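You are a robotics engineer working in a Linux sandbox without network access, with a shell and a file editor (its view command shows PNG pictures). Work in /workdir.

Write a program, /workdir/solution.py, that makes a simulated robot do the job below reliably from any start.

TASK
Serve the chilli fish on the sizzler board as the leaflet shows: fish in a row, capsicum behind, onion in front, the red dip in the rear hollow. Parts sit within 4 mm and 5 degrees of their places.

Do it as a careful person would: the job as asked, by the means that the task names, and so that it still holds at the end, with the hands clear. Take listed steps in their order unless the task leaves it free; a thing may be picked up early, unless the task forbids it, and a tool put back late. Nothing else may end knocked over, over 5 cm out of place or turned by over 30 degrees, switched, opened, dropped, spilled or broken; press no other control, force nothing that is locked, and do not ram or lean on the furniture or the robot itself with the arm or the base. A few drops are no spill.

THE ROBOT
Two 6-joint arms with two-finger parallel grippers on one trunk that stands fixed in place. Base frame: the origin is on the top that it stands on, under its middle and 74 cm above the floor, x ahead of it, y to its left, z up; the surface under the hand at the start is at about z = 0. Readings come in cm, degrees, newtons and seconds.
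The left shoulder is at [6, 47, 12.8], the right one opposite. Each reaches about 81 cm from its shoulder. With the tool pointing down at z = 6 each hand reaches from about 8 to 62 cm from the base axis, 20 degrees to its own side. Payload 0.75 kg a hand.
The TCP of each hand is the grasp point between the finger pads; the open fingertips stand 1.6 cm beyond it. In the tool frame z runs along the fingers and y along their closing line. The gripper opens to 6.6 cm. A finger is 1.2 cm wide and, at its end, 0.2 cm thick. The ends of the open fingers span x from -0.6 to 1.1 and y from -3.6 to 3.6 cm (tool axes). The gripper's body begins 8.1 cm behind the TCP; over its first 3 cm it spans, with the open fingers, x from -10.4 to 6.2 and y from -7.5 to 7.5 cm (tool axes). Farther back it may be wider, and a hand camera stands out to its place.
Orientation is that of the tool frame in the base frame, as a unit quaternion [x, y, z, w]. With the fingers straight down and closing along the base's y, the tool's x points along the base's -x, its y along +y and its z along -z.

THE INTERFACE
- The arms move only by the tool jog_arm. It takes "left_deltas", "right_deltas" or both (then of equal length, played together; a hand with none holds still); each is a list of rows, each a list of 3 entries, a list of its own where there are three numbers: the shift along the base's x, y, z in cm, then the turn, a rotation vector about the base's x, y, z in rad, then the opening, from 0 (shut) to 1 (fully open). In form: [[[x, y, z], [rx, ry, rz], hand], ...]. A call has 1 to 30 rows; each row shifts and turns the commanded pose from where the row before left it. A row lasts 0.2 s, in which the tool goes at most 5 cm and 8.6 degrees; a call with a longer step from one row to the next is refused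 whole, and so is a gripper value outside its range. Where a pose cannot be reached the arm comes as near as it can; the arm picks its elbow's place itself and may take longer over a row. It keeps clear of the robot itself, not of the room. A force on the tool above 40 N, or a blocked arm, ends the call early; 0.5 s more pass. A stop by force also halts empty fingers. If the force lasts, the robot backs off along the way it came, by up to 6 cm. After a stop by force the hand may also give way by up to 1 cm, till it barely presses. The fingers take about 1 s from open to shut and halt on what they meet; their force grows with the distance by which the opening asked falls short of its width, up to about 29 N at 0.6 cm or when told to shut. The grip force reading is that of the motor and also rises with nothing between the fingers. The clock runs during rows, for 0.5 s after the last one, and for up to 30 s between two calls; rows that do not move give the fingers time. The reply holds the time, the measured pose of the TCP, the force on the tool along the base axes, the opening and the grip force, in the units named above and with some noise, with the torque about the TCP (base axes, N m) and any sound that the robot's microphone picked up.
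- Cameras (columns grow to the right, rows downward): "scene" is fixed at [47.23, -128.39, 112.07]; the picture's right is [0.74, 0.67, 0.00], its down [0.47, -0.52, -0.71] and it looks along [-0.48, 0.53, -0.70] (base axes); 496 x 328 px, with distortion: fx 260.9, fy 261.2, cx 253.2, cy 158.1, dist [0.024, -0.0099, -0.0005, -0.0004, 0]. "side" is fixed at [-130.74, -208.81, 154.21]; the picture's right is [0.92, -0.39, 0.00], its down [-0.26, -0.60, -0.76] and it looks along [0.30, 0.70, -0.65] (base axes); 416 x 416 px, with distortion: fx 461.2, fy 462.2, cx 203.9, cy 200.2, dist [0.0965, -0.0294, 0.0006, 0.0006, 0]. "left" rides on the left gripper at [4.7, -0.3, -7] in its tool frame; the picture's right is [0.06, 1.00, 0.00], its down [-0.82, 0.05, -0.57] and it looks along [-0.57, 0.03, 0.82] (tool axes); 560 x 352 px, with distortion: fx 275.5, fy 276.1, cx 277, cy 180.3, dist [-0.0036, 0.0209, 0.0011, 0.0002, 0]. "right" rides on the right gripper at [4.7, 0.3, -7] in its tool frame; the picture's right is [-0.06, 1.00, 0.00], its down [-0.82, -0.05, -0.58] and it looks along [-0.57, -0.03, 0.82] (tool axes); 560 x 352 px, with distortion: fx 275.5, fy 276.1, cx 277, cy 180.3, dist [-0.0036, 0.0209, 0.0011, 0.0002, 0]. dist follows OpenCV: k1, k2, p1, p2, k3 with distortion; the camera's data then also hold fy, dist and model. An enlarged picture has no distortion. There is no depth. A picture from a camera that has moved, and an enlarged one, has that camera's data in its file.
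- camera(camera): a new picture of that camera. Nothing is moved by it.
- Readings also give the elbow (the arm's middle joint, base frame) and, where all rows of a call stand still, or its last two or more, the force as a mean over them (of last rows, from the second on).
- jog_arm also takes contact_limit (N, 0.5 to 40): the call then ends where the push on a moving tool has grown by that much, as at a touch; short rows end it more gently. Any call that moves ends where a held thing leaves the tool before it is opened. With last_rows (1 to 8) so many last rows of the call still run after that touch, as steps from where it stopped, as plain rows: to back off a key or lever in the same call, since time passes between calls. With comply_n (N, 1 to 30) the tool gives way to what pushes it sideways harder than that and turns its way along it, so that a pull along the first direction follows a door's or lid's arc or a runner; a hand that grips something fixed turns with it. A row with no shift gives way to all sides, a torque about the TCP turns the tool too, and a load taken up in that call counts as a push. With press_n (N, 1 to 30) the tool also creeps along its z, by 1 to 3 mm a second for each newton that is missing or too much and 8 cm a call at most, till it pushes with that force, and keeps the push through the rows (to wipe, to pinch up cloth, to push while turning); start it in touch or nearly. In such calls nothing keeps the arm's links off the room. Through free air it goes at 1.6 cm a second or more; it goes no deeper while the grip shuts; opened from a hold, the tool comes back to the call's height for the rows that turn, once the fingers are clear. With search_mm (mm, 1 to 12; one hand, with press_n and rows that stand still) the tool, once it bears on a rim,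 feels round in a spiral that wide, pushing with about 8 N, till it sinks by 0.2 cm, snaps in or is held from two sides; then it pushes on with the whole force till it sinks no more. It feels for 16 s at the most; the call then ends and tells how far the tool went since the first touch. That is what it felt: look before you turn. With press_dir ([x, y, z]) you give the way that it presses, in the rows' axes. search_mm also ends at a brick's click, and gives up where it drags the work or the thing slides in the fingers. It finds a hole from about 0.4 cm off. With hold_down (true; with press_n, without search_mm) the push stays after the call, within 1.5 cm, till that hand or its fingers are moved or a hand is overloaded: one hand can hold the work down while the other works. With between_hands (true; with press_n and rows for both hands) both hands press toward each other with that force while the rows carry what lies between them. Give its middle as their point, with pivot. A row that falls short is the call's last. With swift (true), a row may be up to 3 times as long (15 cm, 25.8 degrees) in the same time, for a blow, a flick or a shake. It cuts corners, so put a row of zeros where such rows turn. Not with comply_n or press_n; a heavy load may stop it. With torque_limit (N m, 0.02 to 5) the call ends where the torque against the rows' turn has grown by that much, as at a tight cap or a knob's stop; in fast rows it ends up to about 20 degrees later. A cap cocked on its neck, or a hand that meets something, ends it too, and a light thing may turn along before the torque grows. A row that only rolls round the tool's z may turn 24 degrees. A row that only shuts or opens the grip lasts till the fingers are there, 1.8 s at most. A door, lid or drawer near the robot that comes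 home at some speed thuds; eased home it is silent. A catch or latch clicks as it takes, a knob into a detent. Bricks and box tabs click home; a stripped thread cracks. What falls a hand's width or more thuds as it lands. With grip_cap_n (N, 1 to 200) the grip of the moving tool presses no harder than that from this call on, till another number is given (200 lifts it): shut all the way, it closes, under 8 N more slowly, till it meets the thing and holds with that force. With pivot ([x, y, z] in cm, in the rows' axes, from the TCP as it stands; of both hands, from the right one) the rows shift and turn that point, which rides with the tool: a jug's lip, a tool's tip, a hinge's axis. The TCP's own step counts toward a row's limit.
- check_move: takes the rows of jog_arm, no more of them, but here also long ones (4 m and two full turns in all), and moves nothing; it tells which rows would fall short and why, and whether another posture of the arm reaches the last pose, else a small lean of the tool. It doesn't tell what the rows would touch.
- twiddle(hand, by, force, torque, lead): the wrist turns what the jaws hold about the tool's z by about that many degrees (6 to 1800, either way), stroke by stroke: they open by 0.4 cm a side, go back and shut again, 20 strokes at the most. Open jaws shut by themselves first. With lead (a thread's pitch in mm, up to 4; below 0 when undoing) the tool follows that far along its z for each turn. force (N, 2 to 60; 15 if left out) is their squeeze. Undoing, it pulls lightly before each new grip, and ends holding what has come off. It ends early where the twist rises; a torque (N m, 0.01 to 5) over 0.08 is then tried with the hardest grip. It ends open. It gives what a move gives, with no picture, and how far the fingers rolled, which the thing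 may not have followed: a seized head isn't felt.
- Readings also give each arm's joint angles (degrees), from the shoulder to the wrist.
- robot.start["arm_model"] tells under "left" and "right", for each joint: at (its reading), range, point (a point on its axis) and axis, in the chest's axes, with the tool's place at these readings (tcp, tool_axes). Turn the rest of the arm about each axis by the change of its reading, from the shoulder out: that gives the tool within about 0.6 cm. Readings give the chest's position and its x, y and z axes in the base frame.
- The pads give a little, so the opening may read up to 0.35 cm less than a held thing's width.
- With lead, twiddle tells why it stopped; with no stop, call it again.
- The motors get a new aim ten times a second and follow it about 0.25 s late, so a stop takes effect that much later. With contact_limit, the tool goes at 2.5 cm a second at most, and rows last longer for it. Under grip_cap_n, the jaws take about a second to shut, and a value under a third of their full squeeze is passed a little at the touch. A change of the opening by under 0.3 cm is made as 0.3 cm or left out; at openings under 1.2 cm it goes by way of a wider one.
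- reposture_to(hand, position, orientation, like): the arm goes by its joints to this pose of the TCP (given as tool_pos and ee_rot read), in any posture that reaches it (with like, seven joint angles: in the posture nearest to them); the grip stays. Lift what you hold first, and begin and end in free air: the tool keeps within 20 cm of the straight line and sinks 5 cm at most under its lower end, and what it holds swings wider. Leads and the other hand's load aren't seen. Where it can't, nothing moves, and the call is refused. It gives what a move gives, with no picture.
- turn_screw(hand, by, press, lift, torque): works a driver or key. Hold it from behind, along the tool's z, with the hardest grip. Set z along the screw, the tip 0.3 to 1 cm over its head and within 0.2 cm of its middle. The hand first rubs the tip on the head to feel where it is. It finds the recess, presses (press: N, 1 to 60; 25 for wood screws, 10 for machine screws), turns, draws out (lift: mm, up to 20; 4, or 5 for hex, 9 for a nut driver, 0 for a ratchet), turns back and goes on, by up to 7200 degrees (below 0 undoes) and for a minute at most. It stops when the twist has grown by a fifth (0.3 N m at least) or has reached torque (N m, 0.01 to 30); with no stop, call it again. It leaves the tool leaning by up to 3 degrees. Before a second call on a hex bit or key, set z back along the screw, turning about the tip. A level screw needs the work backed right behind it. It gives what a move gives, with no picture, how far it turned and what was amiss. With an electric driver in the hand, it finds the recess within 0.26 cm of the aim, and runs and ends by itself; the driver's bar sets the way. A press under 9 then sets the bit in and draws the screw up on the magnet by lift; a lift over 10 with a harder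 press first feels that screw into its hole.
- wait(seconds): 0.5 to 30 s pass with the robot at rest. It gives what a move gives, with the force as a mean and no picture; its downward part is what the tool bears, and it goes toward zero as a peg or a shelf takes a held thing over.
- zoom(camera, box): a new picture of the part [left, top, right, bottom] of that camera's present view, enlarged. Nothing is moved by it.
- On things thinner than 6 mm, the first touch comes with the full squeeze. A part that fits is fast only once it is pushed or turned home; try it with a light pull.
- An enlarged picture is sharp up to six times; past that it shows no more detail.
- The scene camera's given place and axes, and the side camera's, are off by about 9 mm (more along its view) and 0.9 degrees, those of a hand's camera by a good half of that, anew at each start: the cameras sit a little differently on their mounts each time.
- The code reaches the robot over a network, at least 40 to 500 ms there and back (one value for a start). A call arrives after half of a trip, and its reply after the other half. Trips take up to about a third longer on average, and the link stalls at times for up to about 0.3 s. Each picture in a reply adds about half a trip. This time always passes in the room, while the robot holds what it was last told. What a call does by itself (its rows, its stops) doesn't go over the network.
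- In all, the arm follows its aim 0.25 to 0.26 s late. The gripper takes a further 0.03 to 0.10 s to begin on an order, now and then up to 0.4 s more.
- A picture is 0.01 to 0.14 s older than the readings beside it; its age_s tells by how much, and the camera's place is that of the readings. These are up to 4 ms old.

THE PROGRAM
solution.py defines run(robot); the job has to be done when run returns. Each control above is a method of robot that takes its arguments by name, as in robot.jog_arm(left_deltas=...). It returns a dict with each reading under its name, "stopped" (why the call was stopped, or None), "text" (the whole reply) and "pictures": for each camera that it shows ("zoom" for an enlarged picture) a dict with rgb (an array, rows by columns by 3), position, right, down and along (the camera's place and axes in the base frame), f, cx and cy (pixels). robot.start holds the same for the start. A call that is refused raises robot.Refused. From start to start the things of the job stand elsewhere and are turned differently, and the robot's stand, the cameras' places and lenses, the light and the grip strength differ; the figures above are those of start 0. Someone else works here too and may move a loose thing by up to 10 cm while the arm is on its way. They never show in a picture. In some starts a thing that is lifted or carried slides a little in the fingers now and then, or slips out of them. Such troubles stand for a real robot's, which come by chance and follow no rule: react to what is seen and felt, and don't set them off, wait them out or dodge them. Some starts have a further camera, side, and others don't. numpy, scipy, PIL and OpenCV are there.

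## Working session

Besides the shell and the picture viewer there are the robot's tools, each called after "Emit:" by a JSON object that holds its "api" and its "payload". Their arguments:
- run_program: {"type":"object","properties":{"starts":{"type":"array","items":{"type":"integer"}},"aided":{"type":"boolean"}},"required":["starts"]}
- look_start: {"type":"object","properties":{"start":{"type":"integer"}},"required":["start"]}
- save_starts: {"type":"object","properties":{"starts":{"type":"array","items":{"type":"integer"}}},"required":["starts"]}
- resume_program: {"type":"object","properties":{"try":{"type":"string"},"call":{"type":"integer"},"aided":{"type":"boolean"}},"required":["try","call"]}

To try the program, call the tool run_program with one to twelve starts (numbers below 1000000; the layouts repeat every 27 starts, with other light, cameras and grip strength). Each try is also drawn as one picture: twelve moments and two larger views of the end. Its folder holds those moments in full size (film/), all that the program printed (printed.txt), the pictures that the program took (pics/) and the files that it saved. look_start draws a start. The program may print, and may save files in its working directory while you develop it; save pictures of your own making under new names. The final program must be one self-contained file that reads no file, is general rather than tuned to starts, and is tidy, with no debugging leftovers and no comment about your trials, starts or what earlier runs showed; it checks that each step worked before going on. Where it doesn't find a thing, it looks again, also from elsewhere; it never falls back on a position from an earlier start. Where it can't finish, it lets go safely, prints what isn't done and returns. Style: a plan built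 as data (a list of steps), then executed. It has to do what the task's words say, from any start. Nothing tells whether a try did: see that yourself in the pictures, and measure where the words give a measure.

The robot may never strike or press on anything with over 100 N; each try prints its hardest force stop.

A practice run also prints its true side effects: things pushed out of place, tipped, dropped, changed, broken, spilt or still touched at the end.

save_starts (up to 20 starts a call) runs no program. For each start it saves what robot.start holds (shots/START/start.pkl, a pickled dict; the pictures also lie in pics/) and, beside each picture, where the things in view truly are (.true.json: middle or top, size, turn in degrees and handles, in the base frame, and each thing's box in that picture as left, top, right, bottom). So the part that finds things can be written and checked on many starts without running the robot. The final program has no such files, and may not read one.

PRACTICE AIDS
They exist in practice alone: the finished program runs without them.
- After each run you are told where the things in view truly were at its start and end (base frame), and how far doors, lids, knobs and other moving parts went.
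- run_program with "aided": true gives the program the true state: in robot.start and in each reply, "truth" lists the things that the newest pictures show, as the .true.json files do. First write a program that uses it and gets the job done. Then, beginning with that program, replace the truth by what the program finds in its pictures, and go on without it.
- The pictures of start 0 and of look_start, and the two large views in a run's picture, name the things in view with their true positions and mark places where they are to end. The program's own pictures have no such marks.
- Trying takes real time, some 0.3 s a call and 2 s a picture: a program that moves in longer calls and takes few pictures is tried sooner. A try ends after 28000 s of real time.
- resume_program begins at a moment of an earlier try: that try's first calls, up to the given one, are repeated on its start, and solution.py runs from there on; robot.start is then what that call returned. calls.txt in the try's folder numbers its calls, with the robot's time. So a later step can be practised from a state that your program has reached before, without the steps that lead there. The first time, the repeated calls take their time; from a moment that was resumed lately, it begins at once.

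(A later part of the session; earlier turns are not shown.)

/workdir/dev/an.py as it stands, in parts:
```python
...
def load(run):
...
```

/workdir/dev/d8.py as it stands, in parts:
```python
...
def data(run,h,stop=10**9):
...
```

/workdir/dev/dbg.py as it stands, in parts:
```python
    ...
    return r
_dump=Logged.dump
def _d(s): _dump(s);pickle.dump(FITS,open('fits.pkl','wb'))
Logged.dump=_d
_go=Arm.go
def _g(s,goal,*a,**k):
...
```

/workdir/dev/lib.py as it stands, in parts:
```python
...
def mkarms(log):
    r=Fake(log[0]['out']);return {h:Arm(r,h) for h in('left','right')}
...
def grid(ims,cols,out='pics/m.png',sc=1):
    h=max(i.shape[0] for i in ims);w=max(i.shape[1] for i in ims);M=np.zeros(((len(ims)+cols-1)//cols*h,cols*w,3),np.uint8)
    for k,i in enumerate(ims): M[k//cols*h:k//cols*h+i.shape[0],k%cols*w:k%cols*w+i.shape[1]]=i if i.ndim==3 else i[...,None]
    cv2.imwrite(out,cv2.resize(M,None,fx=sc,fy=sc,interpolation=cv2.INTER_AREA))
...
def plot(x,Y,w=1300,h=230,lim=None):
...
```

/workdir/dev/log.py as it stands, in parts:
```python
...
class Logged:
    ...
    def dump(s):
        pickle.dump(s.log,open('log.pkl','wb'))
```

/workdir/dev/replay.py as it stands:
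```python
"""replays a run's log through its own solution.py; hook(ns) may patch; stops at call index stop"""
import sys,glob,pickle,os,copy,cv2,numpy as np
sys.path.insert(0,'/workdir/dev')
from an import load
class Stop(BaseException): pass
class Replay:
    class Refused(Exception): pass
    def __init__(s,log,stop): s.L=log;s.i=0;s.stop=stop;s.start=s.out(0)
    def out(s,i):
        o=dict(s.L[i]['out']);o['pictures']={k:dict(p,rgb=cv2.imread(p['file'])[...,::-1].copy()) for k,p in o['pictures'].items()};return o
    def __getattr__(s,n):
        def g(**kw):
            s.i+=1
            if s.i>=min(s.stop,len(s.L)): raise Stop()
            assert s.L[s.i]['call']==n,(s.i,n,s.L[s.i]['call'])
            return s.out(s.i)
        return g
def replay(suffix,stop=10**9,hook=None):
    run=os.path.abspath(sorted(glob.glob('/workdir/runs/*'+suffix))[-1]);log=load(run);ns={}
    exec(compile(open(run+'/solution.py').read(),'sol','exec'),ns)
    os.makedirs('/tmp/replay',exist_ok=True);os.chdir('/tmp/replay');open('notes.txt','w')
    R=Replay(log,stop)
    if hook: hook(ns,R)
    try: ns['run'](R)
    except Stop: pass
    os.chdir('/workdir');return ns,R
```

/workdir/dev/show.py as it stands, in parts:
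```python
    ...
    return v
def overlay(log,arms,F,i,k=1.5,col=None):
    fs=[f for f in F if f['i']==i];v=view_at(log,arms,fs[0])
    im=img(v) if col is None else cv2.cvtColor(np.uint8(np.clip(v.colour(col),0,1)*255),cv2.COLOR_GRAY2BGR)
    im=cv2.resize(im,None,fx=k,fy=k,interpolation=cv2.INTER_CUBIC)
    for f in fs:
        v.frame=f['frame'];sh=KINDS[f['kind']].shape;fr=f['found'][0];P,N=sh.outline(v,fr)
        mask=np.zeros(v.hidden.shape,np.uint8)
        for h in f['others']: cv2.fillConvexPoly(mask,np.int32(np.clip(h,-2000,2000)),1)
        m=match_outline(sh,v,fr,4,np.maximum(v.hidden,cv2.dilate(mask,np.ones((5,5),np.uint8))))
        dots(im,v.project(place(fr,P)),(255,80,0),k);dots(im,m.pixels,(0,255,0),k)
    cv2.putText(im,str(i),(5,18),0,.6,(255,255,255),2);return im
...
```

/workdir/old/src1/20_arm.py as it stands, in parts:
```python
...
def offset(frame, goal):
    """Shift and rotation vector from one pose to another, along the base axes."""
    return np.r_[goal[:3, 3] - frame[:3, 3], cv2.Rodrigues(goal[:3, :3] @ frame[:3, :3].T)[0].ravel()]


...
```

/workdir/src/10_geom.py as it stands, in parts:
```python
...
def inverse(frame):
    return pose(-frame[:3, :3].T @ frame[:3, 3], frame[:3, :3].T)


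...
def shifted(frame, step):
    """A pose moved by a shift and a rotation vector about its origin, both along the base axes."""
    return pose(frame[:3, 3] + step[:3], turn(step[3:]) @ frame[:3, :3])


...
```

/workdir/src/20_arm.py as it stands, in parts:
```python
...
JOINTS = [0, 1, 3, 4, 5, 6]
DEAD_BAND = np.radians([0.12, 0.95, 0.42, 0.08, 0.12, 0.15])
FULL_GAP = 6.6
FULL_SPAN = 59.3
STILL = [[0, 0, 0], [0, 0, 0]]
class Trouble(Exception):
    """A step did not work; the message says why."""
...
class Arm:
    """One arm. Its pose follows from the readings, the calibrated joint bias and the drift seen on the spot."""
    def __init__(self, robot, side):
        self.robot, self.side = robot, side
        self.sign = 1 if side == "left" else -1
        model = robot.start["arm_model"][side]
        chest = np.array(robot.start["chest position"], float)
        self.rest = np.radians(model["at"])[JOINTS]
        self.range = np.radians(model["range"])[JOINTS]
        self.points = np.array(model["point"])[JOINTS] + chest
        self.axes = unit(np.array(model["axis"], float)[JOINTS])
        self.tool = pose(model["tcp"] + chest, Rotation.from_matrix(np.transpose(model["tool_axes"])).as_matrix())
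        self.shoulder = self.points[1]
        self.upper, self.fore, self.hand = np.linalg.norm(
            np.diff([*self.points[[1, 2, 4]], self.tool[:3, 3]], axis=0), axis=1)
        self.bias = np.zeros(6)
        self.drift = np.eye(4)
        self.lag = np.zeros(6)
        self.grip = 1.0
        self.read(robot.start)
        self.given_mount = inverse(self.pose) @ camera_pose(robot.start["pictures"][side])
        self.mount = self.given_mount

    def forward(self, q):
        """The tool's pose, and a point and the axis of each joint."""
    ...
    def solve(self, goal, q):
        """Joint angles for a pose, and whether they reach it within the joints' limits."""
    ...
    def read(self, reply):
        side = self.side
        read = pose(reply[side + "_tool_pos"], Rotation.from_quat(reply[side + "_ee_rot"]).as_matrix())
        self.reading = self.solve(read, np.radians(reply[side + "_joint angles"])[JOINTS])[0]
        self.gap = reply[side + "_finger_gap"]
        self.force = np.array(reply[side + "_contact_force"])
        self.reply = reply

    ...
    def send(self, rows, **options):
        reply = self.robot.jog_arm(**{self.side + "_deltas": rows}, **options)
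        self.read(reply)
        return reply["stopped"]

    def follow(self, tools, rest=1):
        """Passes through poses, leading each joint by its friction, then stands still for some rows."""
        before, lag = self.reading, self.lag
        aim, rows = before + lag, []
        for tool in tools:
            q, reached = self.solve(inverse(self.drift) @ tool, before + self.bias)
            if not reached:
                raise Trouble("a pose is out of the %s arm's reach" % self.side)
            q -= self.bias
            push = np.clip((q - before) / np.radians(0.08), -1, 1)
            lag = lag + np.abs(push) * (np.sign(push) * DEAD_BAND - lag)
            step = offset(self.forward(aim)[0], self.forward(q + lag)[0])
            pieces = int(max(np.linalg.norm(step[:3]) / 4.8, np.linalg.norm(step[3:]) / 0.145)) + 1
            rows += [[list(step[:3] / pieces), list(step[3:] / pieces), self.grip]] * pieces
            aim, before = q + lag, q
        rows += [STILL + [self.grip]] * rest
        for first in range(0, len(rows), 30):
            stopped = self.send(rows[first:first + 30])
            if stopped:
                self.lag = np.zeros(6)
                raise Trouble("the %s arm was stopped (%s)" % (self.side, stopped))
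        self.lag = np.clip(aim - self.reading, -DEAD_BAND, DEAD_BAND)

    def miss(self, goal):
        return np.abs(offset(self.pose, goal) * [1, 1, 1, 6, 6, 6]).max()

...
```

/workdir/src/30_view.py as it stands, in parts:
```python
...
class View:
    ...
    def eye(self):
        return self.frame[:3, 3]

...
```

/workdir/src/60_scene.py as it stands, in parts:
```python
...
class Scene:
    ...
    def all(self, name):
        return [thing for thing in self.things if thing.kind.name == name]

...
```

View /workdir/pics/m.png

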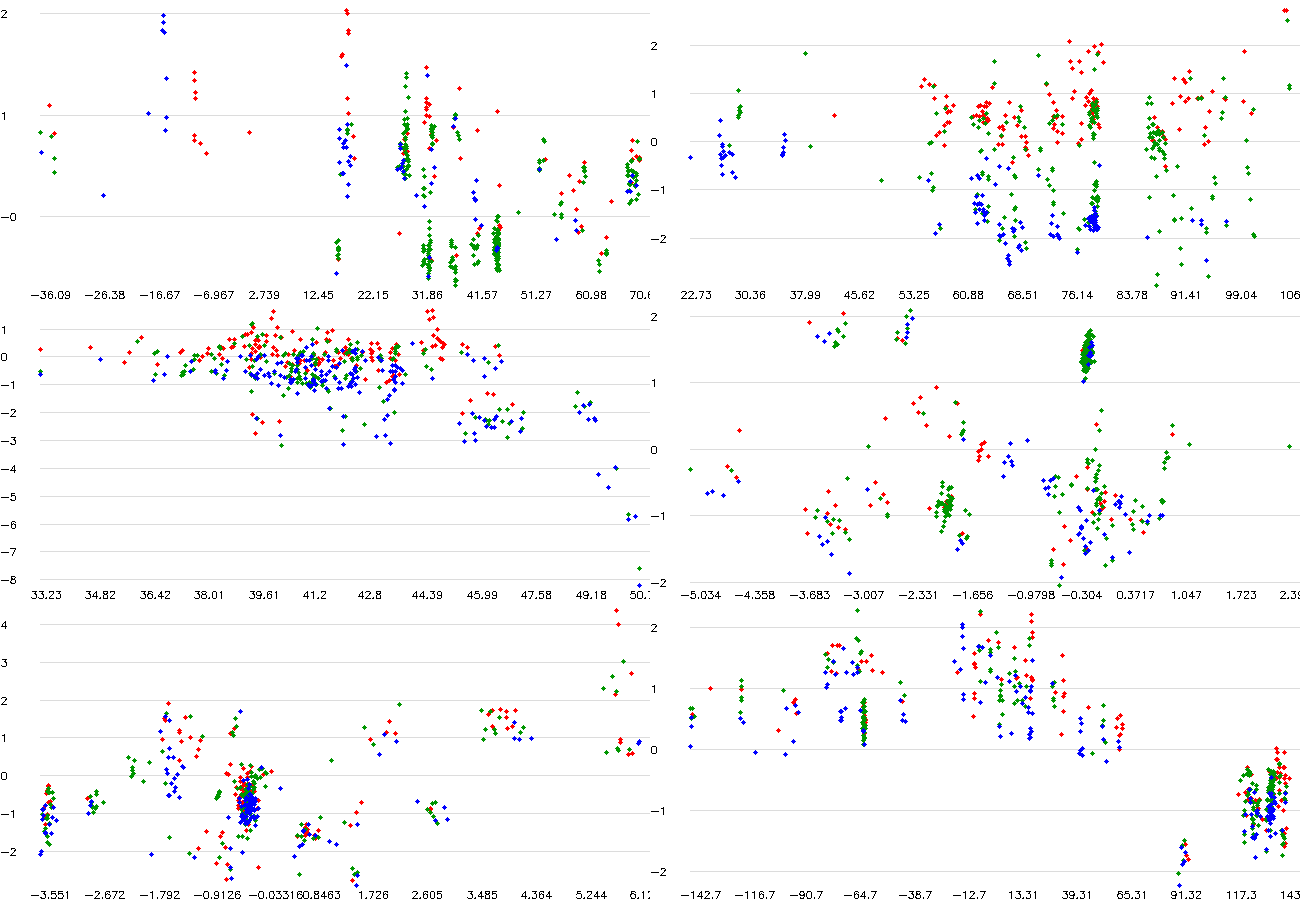

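```bash
cd /workdir; cat > dev/d9.py <<'E'
from d8 import *
a,R=data('runs/014_start25','left');R=[r for r in R if r['rest']>=1 and r['f']<20];I=[]
J=[];E=np.degrees([r['q']-r['r'] for r in R]);D=np.array([r['d'] for r in R]);T=np.array([r['tau'] for r in R]);ii=np.array([r['i'] for r in R])
for r in R:
    F,P,A=a.forward(r['q']);Jac=np.vstack([np.cross(A,F[:3,3]-P).T,A.T]);M=np.eye(6);M[3:,3:]=F[:3,:3]*np.pi/180
    J.append(np.degrees(np.linalg.solve(Jac,M)))
J=np.array(J);X=np.array([T[:,j]@[.5,.5,1] for j in range(6)]).T
def res(p,all=False):
    e=E+J@p[:6];m=p[6:12]*X/50;w=p[12:18]+p[18:24]*abs(X)/50
    if all: return e,m,w
    return np.r_[(e-m-D*w)[D!=0],.01*p]
s=least_squares(res,np.zeros(24),loss='soft_l1',f_scale=.2);print(s.x.reshape(4,6),np.median(abs(s.fun)))
e,m,w=res(s.x,True)
for j in range(6):
    x=X[:,j] if j in(1,2) else ii
    I.append(plot(x,np.c_[np.where(D[:,j]>0,e[:,j],-99),np.where(D[:,j]==0,e[:,j],-99),np.where(D[:,j]<0,e[:,j],-99)],w=650,h=300,lim=(max(e[:,j].min(),-3),e[:,j].max())))
grid(I,2)
E
python3 dev/d9.py
```

```text
[[ 0.013  0.191  0.544  0.937 -0.879  0.098]
 [ 0.    -0.799 -0.536 -2.437 -2.519 -0.132]
 [ 0.152  0.332  0.258  0.067  0.165  0.196]
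 [ 0.     0.512  0.192  1.311  0.354 -0.087]] 0.18160600163293675
```

View /workdir/pics/m.png

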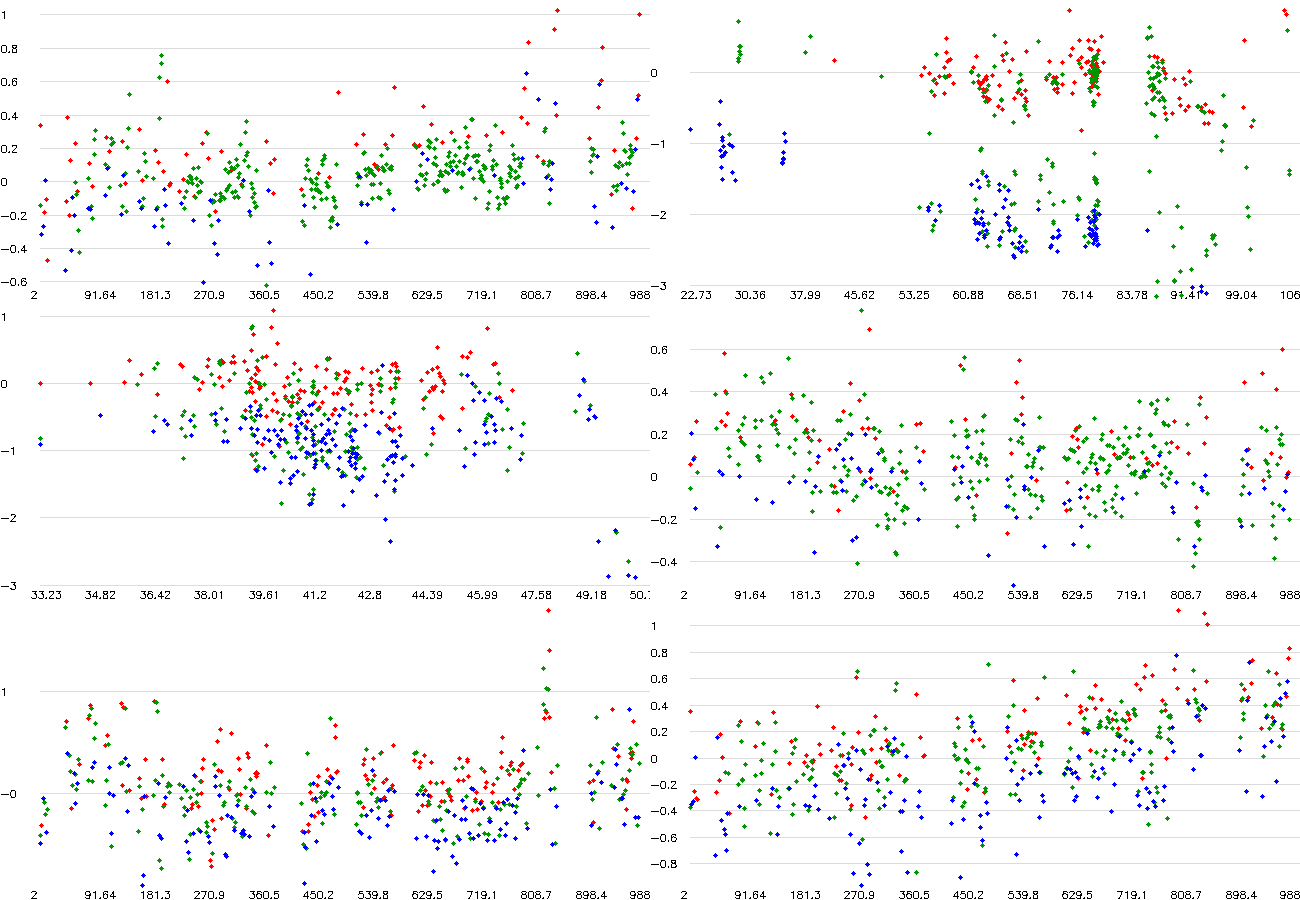

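```bash
cd /workdir; cat > dev/d10.py <<'E'
from lib import *
def events(run):
    log=load(run);arms=mkarms(log);out=[]
    for h,a in arms.items():
        edge=np.zeros(6);acc=np.zeros(6)
        for i,e in enumerate(log[1:],1):
            if e['call']=='jog_arm' and h+'_deltas' in e['kw']:
                r0=a.reading.copy();C=a.pose;Q=[r0];rows=e['kw'][h+'_deltas']
                for r in rows: C=shifted(C,np.r_[r[0],r[1]]);Q.append(a.solve(C,Q[-1])[0])
                a.read(e['out']);Q=np.degrees(Q);D=np.diff(Q,axis=0);dr=np.degrees(a.reading-r0)
                mono=np.where((D>-.02).all(0),1,np.where((D<.02).all(0),-1,0));d=np.where(dr*mono>.25,mono,0)
                big=abs(dr).max()>14 or e['out']['stopped'] or 'out of reach' in e['out']['text']
                acc+=Q[-1]-Q[0]-dr;_,P,A=a.forward(a.reading);T=a.pose;rad=lambda p,q:np.linalg.norm((p-q)[:2])
                for j in range(6):
                    if big: edge[j]=0
                    elif d[j]:
                        if edge[j]: out.append((h=='left',j,edge[j],d[j],acc[j],rad(P[4],P[1]),rad(P[4],P[2]),rad(P[2],P[1]),i,e['out'][h+'_finger_force'],dr[j],len(rows)))
                        edge[j]=d[j];acc[j]=0
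    return np.array(out)
if __name__=='__main__':
    X=events(sorted(glob.glob('runs/*'+sys.argv[1]))[-1]);X=X[X[:,9]<20];I=[]
    for j in range(6):
        x=X[X[:,1]==j];rev=x[:,2]!=x[:,3];y=x[:,4]*x[:,3]
        print(j,'rev',rev.sum(),np.percentile(y[rev],[10,25,50,75,90]),'same',(~rev).sum(),np.percentile(y[~rev],[10,25,50,75,90]))
        I.append(plot(x[:,5],np.c_[np.where(rev&(x[:,0]>0),y,-99),np.where(~rev,y,-99),np.where(rev&(x[:,0]==0),y,-99)],w=650,h=300,lim=(-1,3.5 if j==1 else 2)))
    grid(I,2)
E
python3 dev/d10.py 014_start25
```

```text
0 rev 21 [0.088 0.16  0.242 0.279 0.408] same 17 [-0.241 -0.122 -0.086  0.043  0.149]
1 rev 61 [1.917 2.106 2.366 2.597 2.81 ] same 129 [-0.264 -0.053  0.129  0.248  0.387]
2 rev 117 [0.229 0.417 0.604 0.787 1.019] same 138 [-0.646 -0.458 -0.264 -0.074  0.259]
3 rev 53 [-0.271 -0.108  0.028  0.17   0.367] same 47 [-0.344 -0.275 -0.075  0.065  0.207]
4 rev 109 [-0.157  0.008  0.251  0.438  0.623] same 150 [-0.449 -0.319 -0.127  0.048  0.309]
5 rev 98 [-0.122  0.025  0.244  0.478  0.673] same 82 [-0.388 -0.268 -0.097  0.117  0.286]
```

View /workdir/pics/m.png

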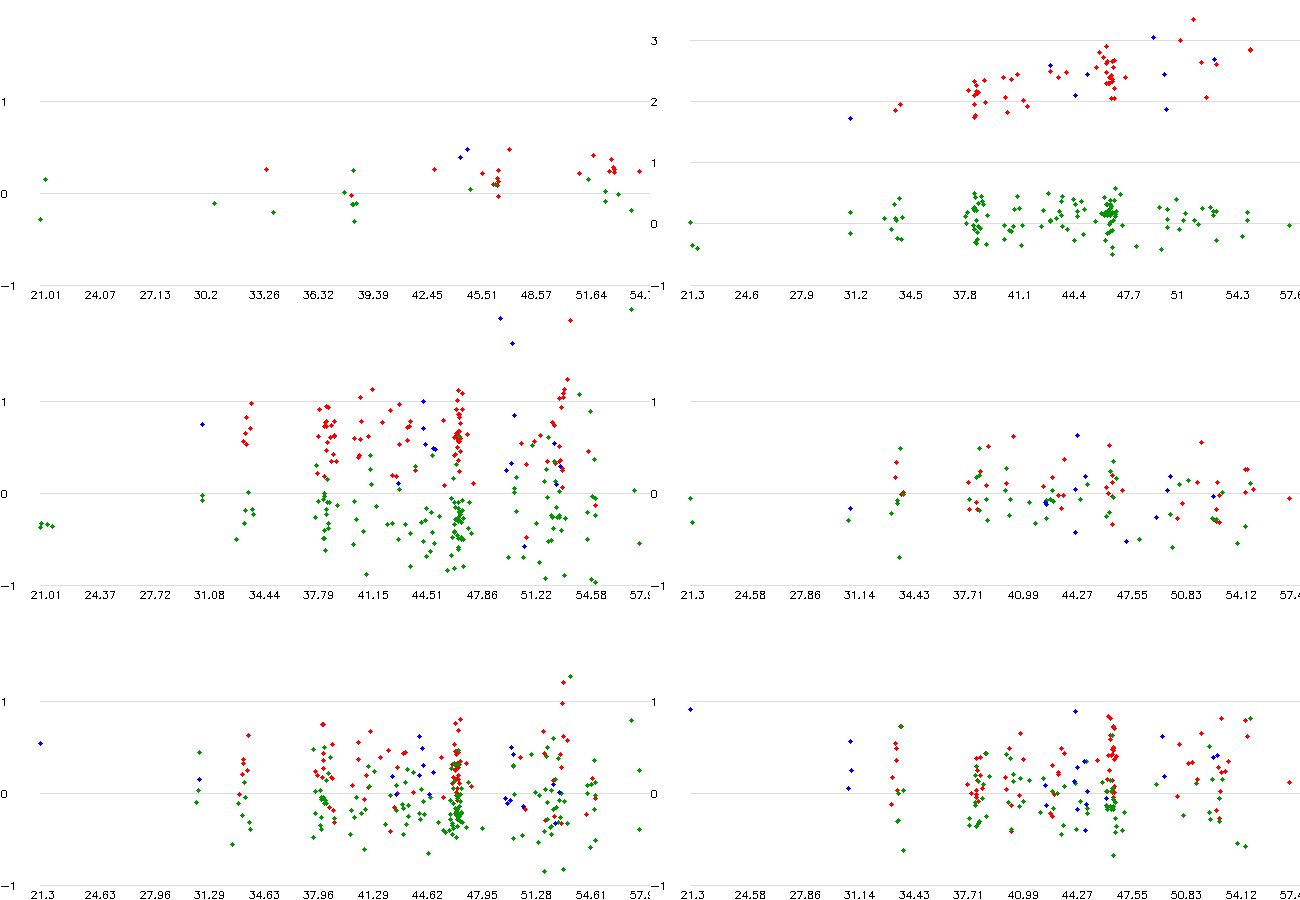

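```bash
cd /workdir; python3 - <<'E'
import re
s=open('src/20_arm.py').read()
s=s.replace('''DEAD_BAND = np.radians([0.12, 0.95, 0.42, 0.08, 0.12, 0.15])
''','')
s=s.replace('''        self.lag = np.zeros(6)
        self.grip = 1.0''','''        self.slack = np.zeros(6)
        self.grip = 1.0''')
a=s.index('    def follow(');b=s.index('    def miss(')
s=s[:a]+'''    def dead_band(self, q):
        """By how much the command leads each joint in the middle of its dead band, and half that band's width."""
        reach = np.hypot(*(self.forward(q)[1][4] - self.shoulder)[:2])
        return (np.radians([0, -0.1 - 0.025 * reach, -0.45, 0, 0, 0]),
                np.radians([0.12, 0.18 + 0.02 * reach, 0.36, 0.06, 0.12, 0.14]))

    def follow(self, tools, rest=1):
        """Passes through poses, leading each joint by its friction, then stands still for some rows."""
        before, slack, run, rows = self.reading, self.slack, np.zeros(6), []
        sag, band = self.dead_band(before)
        aim = self.forward(before + sag + slack * band)[0]
        for tool in tools:
            q, reached = self.solve(inverse(self.drift) @ tool, before + self.bias)
            if not reached:
                raise Trouble("a pose is out of the %s arm's reach" % self.side)
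            q -= self.bias
            push = np.clip((q - before) / np.radians(0.08), -1, 1)
            slack = slack + np.abs(push) * (np.sign(push) - slack)
            run = np.where(run * push > -1e-9, run, 0) + q - before
            sag, band = self.dead_band(q)
            step = offset(aim, self.forward(q + sag + slack * band)[0])
            pieces = int(max(np.linalg.norm(step[:3]) / 4.8, np.linalg.norm(step[3:]) / 0.145)) + 1
            rows += [[list(step[:3] / pieces), list(step[3:] / pieces), self.grip]] * pieces
            aim, before = shifted(aim, step), q
        rows += [STILL + [self.grip]] * rest
        for first in range(0, len(rows), 30):
            stopped = self.send(rows[first:first + 30])
            if stopped:
                self.slack = np.ones(6) * [0, 1, 1, 0, 0, 0]
                raise Trouble("the %s arm was stopped (%s)" % (self.side, stopped))
        excess = self.reading - before
        run = np.degrees(run + excess)
        self.slack = np.where((run * slack > 0.15) | (np.abs(run) > 1), np.sign(run), np.clip(slack - excess / band, -1, 1))

'''+s[b:]
open('src/20_arm.py','w').write(s)
E
cat > dev/d11.py <<'E'
from replay import *
def hook(ns,R):
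    src=open('/workdir/dev/dbg.py').read();src=src[:src.index('_go=Arm.go')];exec(src,ns)
ns,R=replay('014_start25',hook=hook)
pickle.dump(ns['FITS'],open('runs/014_start25/fits.pkl','wb'))
E
python3 dev/d11.py; sed -n '400,470p' runs/014_start25/notes.txt | grep -v align | cut -c1-190
```

```text
LEG right [0.  0.2 1.3] 4.55 tip 0.60 lean 0 cost 11.0 [ 33.8  -15.27] -> [26.83 -8.24  0.4 ] 29
   watch fish 0.81 42 [ 33.83 -15.74   0.4 ] -5.0 -0.10 TRUE-est [-0.26  0.56 -0.03] yaw -1.0 tilt 0 pic 496
   watch fish 0.81 48 [ 33.84 -15.5    0.4 ] -4.8 -0.06 TRUE-est [-0.27  0.32 -0.03] yaw -1.2 tilt 0 pic 500
   watch fish 0.79 45 [ 33.82 -15.51   0.4 ] -5.7 0.00 TRUE-est [-0.26  0.32 -0.03] yaw -0.3 tilt 0 pic 503
  at Room(opening=0.7, keep=0.35, cost=0.0) [ 0.08  0.12  0.13  0.    0.01 -0.02] [-1.1 -2.5  0.9]
  shut 4.34 4.55 5.10
   feel 1 0.90 30 [-0.05 -0.03 -0.1   1.58  1.04  0.09] tilt 1.9 gap 4.34 TRUE-est [-0.23  0.3   0.11] yaw -0.5 tilt 0 pic 506
   feel 1 0.83 29 [ 0.01  0.02 -0.04 -1.64 -0.06  0.13] tilt 2.8 gap 4.34 TRUE-est [-0.07  0.09  0.29] yaw -0.6 tilt 2 pic 508
  put over [-0.17  0.14 -1.43 -0.9  -0.47  0.14] 0.08
   feel 1 0.85 32 [ 0.02 -0.01  0.01 -0.7   0.34  0.25] tilt 3.6 gap 4.34 TRUE-est [-0.1   0.15  0.28] yaw -1.1 tilt 1 pic 511
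  put near [-0.02 -0.06 -1.46  0.41 -0.21 -0.32] 0.10
   feel 1 0.82 30 [-0.01  0.01 -0.01  0.13  0.03  0.38] tilt 3.2 gap 4.34 TRUE-est [-0.12  0.14  0.23] yaw -1.4 tilt 1 pic 513
  put down [-0.01 -0.05 -0.97  0.11 -0.03 -0.69] 0.10
  set [0.06 0.1  0.2  0.05 0.06 0.13] [0.9 0.4 4.6]
   watch fish 0.86 49 [26.91 -8.41  0.4 ] 29.3 -0.01 TRUE-est [-0.22  0.24 -0.03] yaw -1.3 tilt 0 pic 519
CHECK fish 1 27.74 28.0 t=788
LEG left [0.  0.2 1.3] 4.55 tip 0.81 lean 19 cost 6.0 [26.91 -8.41] -> [37.93 17.05  1.85] 1
   watch fish 0.74 42 [26.82 -8.35  0.4 ] 29.9 -0.24 TRUE-est [-0.14  0.19 -0.03] yaw -1.9 tilt 0 pic 525
   watch fish 0.75 42 [26.93 -8.47  0.4 ] 28.1 -0.09 TRUE-est [-0.24  0.3  -0.03] yaw -0.1 tilt 0 pic 529
   watch fish 0.74 41 [27.04 -8.5   0.4 ] 29.5 0.08 TRUE-est [-0.35  0.34 -0.03] yaw -1.5 tilt 0 pic 532
  at Room(opening=0.7, keep=0.35, cost=0.0) [ 0.   -0.04 -0.02  0.01 -0.01  0.03] [-1.5  4.8 -0.5]
  shut 4.38 4.55 5.00
   feel 1 0.78 31 [ 0.06 -0.09 -0.1  -1.91 -3.27  4.2 ] tilt 3.3 gap 4.38 TRUE-est [-0.42  0.43  0.16] yaw -4.8 tilt 0 pic 536
   feel 6 0.78 31 [-0.16  0.06  0.06 -6.7  -6.73  7.86] tilt 13.1 gap 4.38 TRUE-est [0.08 0.26 0.16] yaw -12.7 tilt 1 pic 540
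  put over [ 0.43 -0.19 -3.17  0.31 -0.4  -7.36] 0.32
   feel 1 0.82 32 [ 0.03 -0.06 -0.05 -0.22  2.63 -1.03] tilt 12.0 gap 4.38 TRUE-est [0.07 0.34 0.19] yaw -12.5 tilt 1 pic 543
  put near [-0.1   0.03 -3.12 -0.04  0.04  0.77] 0.24
   feel 1 0.80 31 [ 0.03 -0.02  0.02  0.3  -2.83 -0.74] tilt 12.9 gap 4.38 TRUE-est [0.08 0.28 0.29] yaw -11.1 tilt 1 pic 545
  put down [ 0.01 -0.03 -1.   -0.37 -0.16  1.19] 0.32
  set [ 0.07 -0.07 -0.03  0.14  0.39 -0.13] [ 0.8 -0.4  1.3]
   watch fish 0.79 44 [37.94 17.47  1.85] -11.2 -0.09 TRUE-est [0.   0.07 0.02] yaw 0.2 tilt 0 pic 553
CHECK fish 2 0.43 12.5 t=882
LEG left [0.  0.2 1.3] 4.55 tip 0.60 lean 0 cost 5.0 [37.94 17.47] -> [37.93 17.05  1.85] 1
   watch fish 0.76 38 [37.95 17.53  1.85] -9.3 -0.07 TRUE-est [-0.01  0.01  0.02] yaw -1.7 tilt 0 pic 556
   watch fish 0.75 36 [37.95 17.56  1.85] -10.5 -0.10 TRUE-est [-0.01 -0.01  0.02] yaw -0.5 tilt 0 pic 560
   watch fish 0.80 37 [37.93 17.59  1.85] -9.5 -0.10 TRUE-est [ 0.01 -0.05  0.02] yaw -1.6 tilt 0 pic 563
  at Room(opening=0.7, keep=0.35, cost=0.0) [-0.11  0.08  0.2   0.    0.    0.02] [-0.1 -0.3 -1.6]
  shut 4.38 4.55 4.40
   feel 8 0.68 27 [-0.1   0.11 -0.11  2.79 -4.69 -3.25] tilt 5.4 gap 4.38 TRUE-est [-0.03 -0.12  0.19] yaw 2.7 tilt 0 pic 567
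   feel 8 0.60 25 [ 0.    0.06 -0.04  5.91  0.79  1.76] tilt 10.0 gap 4.38 TRUE-est [ 0.05 -0.14  0.27] yaw 0.9 tilt 2 pic 570
  put over [-0.12 -0.01 -3.29  0.17  0.84 -1.75] 0.27
   feel 8 0.61 23 [ 0.11 -0.05 -0.05  3.04 10.54  0.05] tilt 14.2 gap 4.38 TRUE-est [-0.12 -0.1   0.39] yaw 1.4 tilt 1 pic 572
  put near [-0.15  0.06 -3.18 -0.05 -0.09  0.7 ] 0.43
   feel 8 0.66 26 [ -0.1    0.09   0.04   1.11 -11.18  -0.19] tilt 14.0 gap 4.38 TRUE-est [ 0.04 -0.2   0.3 ] yaw 0.4 tilt 1 pic 575
  put down [ 0.07 -0.02 -1.28 -0.06  0.38 -1.26] 0.36
  set [-0.01 -0.09  0.04  0.09 -0.1   0.13] [ 1.2 -0.3  1.1]
   watch fish 0.81 47 [37.99 16.88  1.85] 2.3 -0.06 TRUE-est [0.04 0.06 0.02] yaw -1.3 tilt 0 pic 582
CHECK fish 3 0.18 1.0 t=926
   watch fish 0.84 50 [ 26.73 -24.19   0.4 ] -63.2 -0.04 TRUE-est [-0.42  0.13 -0.03] yaw -1.8 tilt 0 pic 586Traceback (most recent call last):
  File "sol", line 1535, in run
  File "sol", line 1532, in run
  File "sol", line 1499, in __init__
RecursionError: maximum recursion depth exceeded

During handling of the above exception, another exception occurred:

Traceback (most recent call last):
  File "sol", line 1535, in run
  File "sol", line 1537, in run
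RecursionError: maximum recursion depth exceeded

During handling of the above exception, another exception occurred:

Traceback (most recent call last):
  File "sol", line 1535, in run
  File "sol", line 1537, in run
RecursionError: maximum recursion depth exceeded

During handling of the above exception, another exception occurred:

Traceback (most recent call last):
  File "sol", line 1535, in run
  File "sol", line 1537, in run
RecursionError: maximum recursion depth exceeded

During handling of the above exception, another exception occurred:

Traceback (most recent call last):
  File "sol", line 1535, in run
  File "sol", line 1537, in run
RecursionError: maximum recursion depth exceeded

During handling of the above exception, another exception occurred:

Traceback (most recent call last):
  File "sol", line 1535, in run
  File "sol", line 1537, in run
RecursionError: maximum recursion depth exceeded

During handling of the above exception, another exception occurred:

Traceback (most recent call last):
  File "sol", line 1535, in run
  File "sol", line 1537, in run
RecursionError: maximum recursion depth exceeded

During handling of the above exception, another exception occurred:

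Traceback (most recent call last):
FileNotFoundError: [Errno 2] No such file or directory: 'sol'

During handling of the above exception, another exception occurred:

Traceback (most recent call last):
  File "sol", line 1535, in run
  File "sol", line 1537, in run
RecursionError: maximum recursion depth exceeded

During handling of the above exception, another exception occurred:
< truncated lines 208-278 >
...nix/store/wj1f56qky4pmjc7l0r6b6l7whnnw7hp6-python3-3.13.15/lib/python3.13/linecache.py", line 26, in getline
    lines = getlines(filename, module_globals)
    return updatecache(filename, module_globals)
    with tokenize.open(fullname) as fp:
         ~~~~~~~~~~~~~^^^^^^^^^^
    encoding, lines = detect_encoding(buffer.readline)
                      ~~~~~~~~~~~~~~~^^^^^^^^^^^^^^^^^
    first = read_or_stop()
RecursionError: maximum recursion depth exceeded

During handling of the above exception, another exception occurred:

Traceback (most recent call last):
  File "sol", line 1535, in run
  File "sol", line 1537, in run
RecursionError: maximum recursion depth exceeded

During handling of the above exception, another exception occurred:

Traceback (most recent call last):
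  File "sol", line 1535, in run
  File "sol", line 1537, in run
RecursionError: maximum recursion depth exceeded

During handling of the above exception, another exception occurred:

Traceback (most recent call last):
  File "sol", line 1535, in run
  File "sol", line 1537, in run
RecursionError: maximum recursion depth exceeded

During handling of the above exception, another exception occurred:

Traceback (most recent call last):
  File "/workdir/dev/d11.py", line 4, in <module>
    ns,R=replay('014_start25',hook=hook)
         ~~~~~~^^^^^^^^^^^^^^^^^^^^^^^^^
  File "/workdir/dev/replay.py", line 24, in replay
    try: ns['run'](R)
         ~~~~~~~~~^^^
  File "<string>", line 25, in run
  File "sol", line 1535, in run
  File "sol", line 1535, in run
  File "sol", line 1535, in run
  [Previous line repeated 978 more times]
  File "sol", line 1537, in run
RecursionError: maximum recursion depth exceeded
```

```bash
cd /workdir; cat > dev/d11.py <<'E'
from replay import *
def hook(ns,R):
    src=open('/workdir/dev/dbg.py').read();src=src[src.index('FITS=[]'):src.index('_dump=Logged')];exec(src,ns)
ns,R=replay('014_start25',hook=hook)
pickle.dump(ns['FITS'],open('runs/014_start25/fits.pkl','wb'))
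E
python3 dev/d11.py 2>&1 | tail -3; python3 dev/show.py 014_start25 536 540 553 567 572 582 2>&1 | tail -3
```

```text
not done: capsicum
```

View /workdir/pics/m.png

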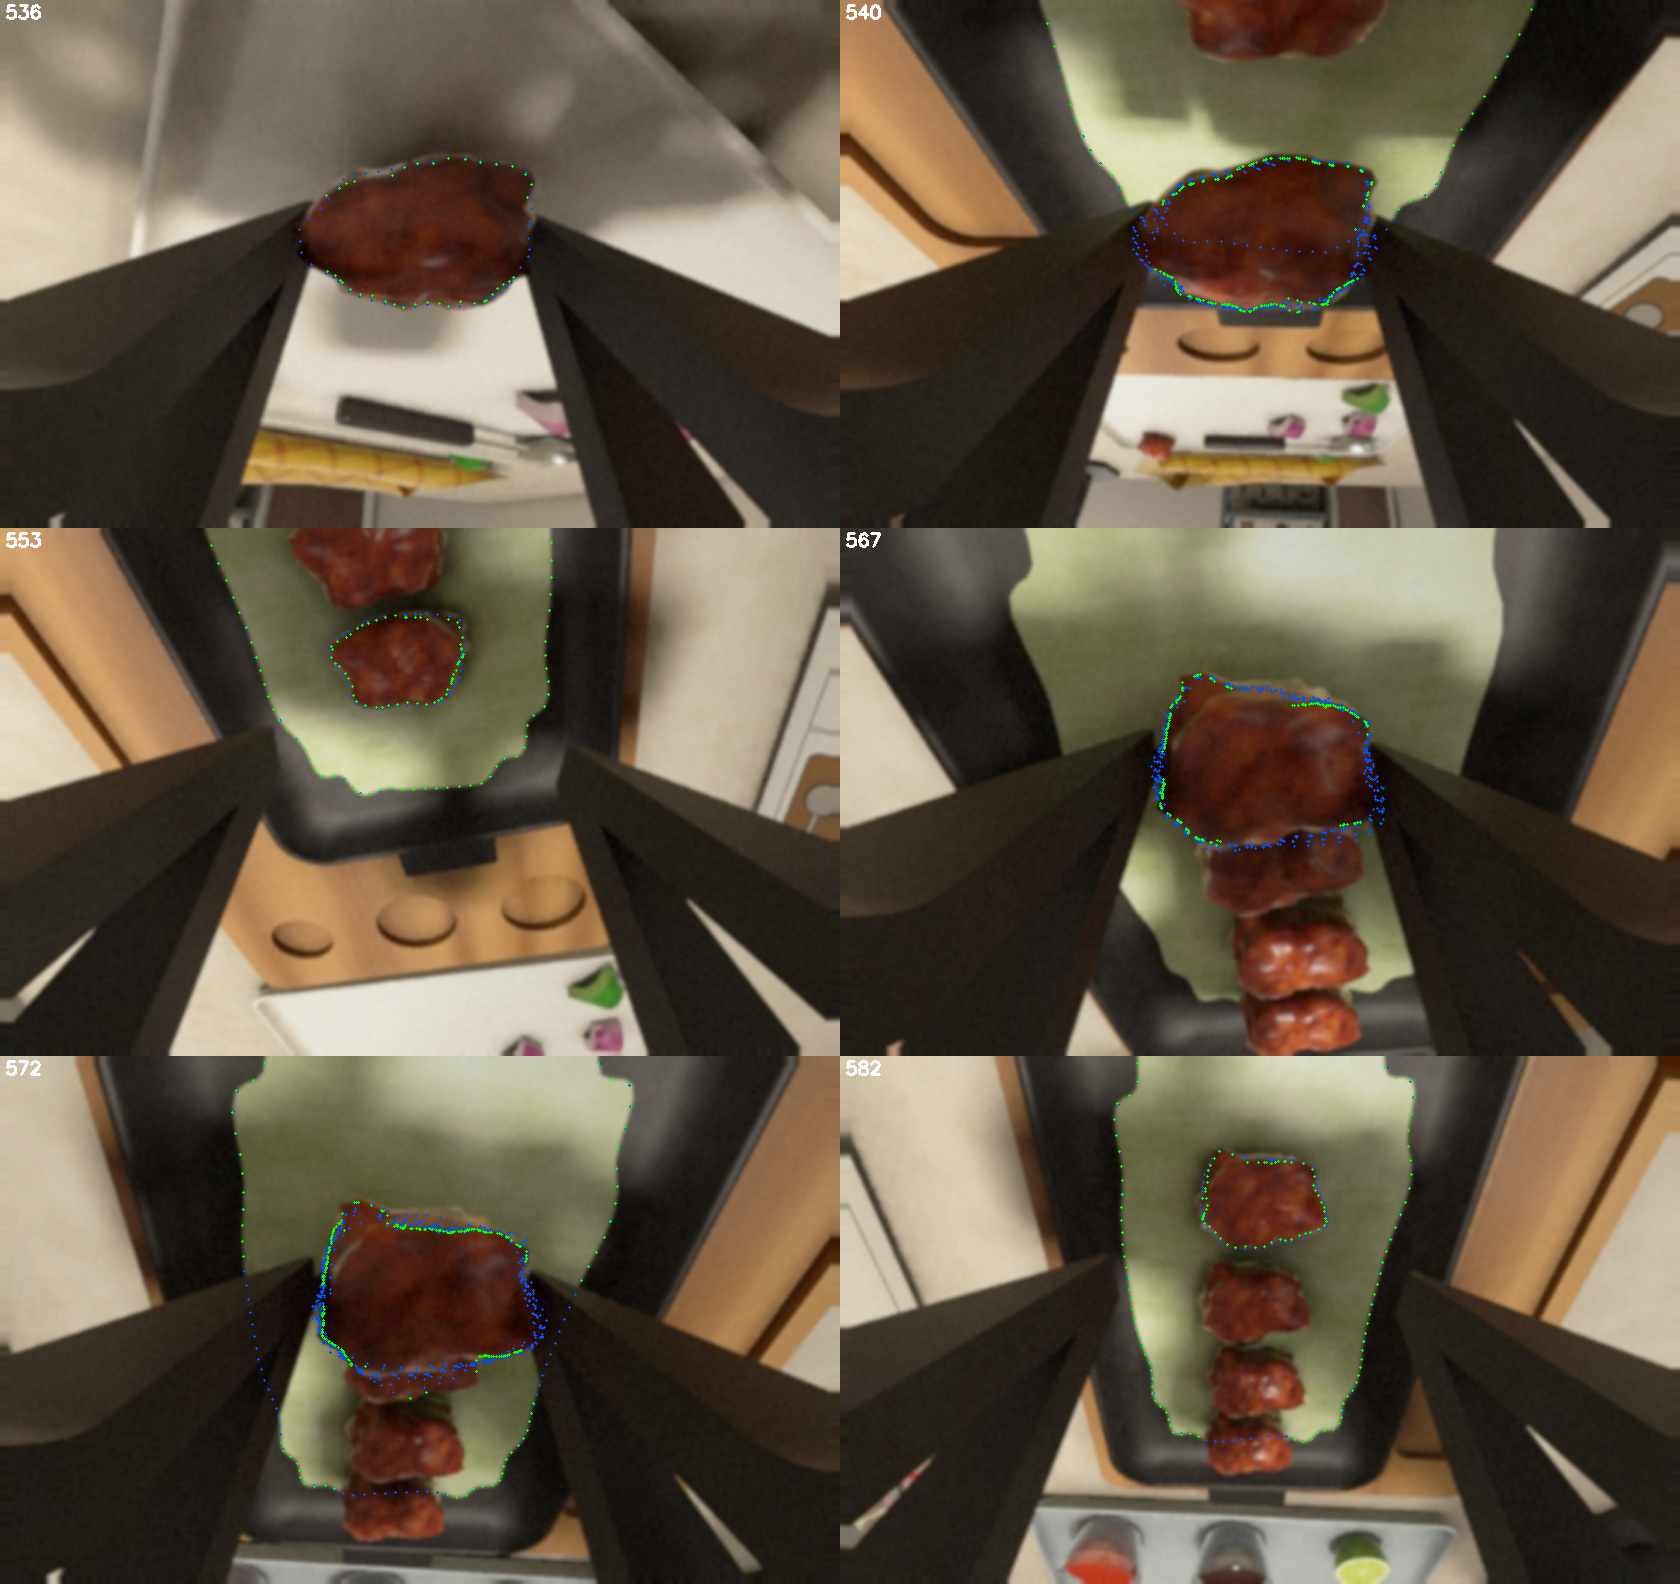

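```bash
cd /workdir; grep -B3 -E '^CHECK fish [3-6]' runs/014_start25/notes.txt | tail -22 | grep -v "^--" | grep -v set | cut -c1-150; grep -E 'feel' runs/014_start25/notes.txt | tail -8 | cut -c1-150; sed -n 666,671p runs/014_start25/notes.txt | cut -c1-150
```

```text
   watch fish 0.81 47 [37.99 16.88  1.85] 2.3 -0.06 TRUE-est [0.04 0.06 0.02] yaw -1.3 tilt 0 pic 582
CHECK fish 3 0.18 1.0 t=926
   align dish 0.98 90 [-0.04 -0.03 -0.02  0.01 -0.06  0.03]
   watch fish 0.81 47 [38.03 12.97  1.85] -2.4 -0.02 TRUE-est [-0.06  0.07  0.02] yaw -0.6 tilt 0 pic 679
CHECK fish 3 0.02 3.7 t=1078
   align dish 0.96 86 [ 0.01 -0.02 -0.02 -0.15 -0.06  0.08]
   watch fish 0.77 45 [38.06 12.86  1.85] -2.4 -0.02 TRUE-est [-0.    0.08  0.02] yaw -0.6 tilt 0 pic 707
CHECK fish 4 0.09 3.7 t=1115
   align dish 0.95 87 [-0.01 -0.03 -0.02 -0.09 -0.02  0.06]
   watch fish 0.72 41 [38.13 12.75  1.85] -2.8 -0.02 TRUE-est [-0.07  0.09  0.02] yaw -0.2 tilt 0 pic 736
CHECK fish 5 0.22 4.1 t=1154
   align dish 0.98 87 [ 0.02 -0.02  0.01 -0.02 -0.04  0.06]
   watch fish 0.78 45 [38.04 12.99  1.85] -3.2 -0.03 TRUE-est [0.02 0.05 0.02] yaw -0.8 tilt 0 pic 763
CHECK fish 6 0.05 4.5 t=1189
   feel 8 0.66 13 [ 0.09 -0.08 -0.08 -2.59 -4.64 -2.86] tilt 5.1 gap 2.27 TRUE-est [-0.11  0.02  0.14] yaw -0.3 tilt 0 pic 881
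   feel 8 0.71 14 [ 0.04 -0.09 -0.04 -6.23 12.06  2.28] tilt 8.6 gap 2.27 TRUE-est [-0.06 -0.11  0.36] yaw -1.7 tilt 1 pic 885
   feel 8 0.70 14 [-0.03  0.    0.   -0.17  0.24  1.03] tilt 8.7 gap 2.27 TRUE-est [-0.   -0.15  0.34] yaw -2.9 tilt 0 pic 888
   feel 2 0.75 15 [-0.03  0.06 -0.03  0.71 -4.68 -0.05] tilt 4.4 gap 2.27 TRUE-est [-0.03  0.02  0.39] yaw -2.7 tilt 0 pic 892
   feel 8 0.64 18 [ 0.04  0.2  -0.11  1.43 -1.43  0.48] tilt 2.1 gap 3.60 TRUE-est [-0.18  0.03  0.05] yaw -1.0 tilt 1 pic 953
   feel 8 0.72 20 [-0.    0.02 -0.08 -0.63 -2.44  0.63] tilt 2.2 gap 3.60 TRUE-est [-0.01  0.05  0.13] yaw -2.1 tilt 4 pic 956
   feel 8 0.67 20 [-0.02  0.01 -0.04 -1.22 -0.12  0.22] tilt 3.4 gap 3.60 TRUE-est [-0.02 -0.03  0.2 ] yaw -1.4 tilt 1 pic 958
   feel 1 0.87 26 [-0.02  0.04 -0.01 -4.11  1.36  0.42] tilt 7.3 gap 3.60 TRUE-est [ 0.05 -0.    0.2 ] yaw -2.7 tilt 1 pic 962
LEG left [0.   0.25 0.8 ] 3.60 tip 0.65 lean 29 cost 10.5 [46.03 -8.  ] -> [41.84 25.75  1.85] -88
   align tray 0.95 63 [ 0.14  0.21  0.08  0.01 -0.1  -0.16]
   watch capsicum 0.56 21 [46.12 -8.    0.4 ] 36.2 -0.08 TRUE-est [-0.09  0.21  0.05] yaw 0.9 tilt 0 pic 832
   align tray 0.91 43 [ 0.04 -0.05  0.06 -0.04 -0.12 -0.15]
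   watch capsicum 0.31 11 [46.12 -8.    0.4 ] 36.2 None TRUE-est [-0.09  0.21  0.05] yaw 0.9 tilt 0 pic 836
TROUBLE capsicum the capsicum is not where it was
```

```bash
cd /workdir; sed -i 's/def overlay(log,arms,F,i,k=1.5,col=None)/def overlay(log,arms,F,i,k=1,col=None)/' dev/show.py; python3 dev/show.py 014_start25 832 836 881 953 906 969 2>&1 | tail -3
```

```text
(no output)
```

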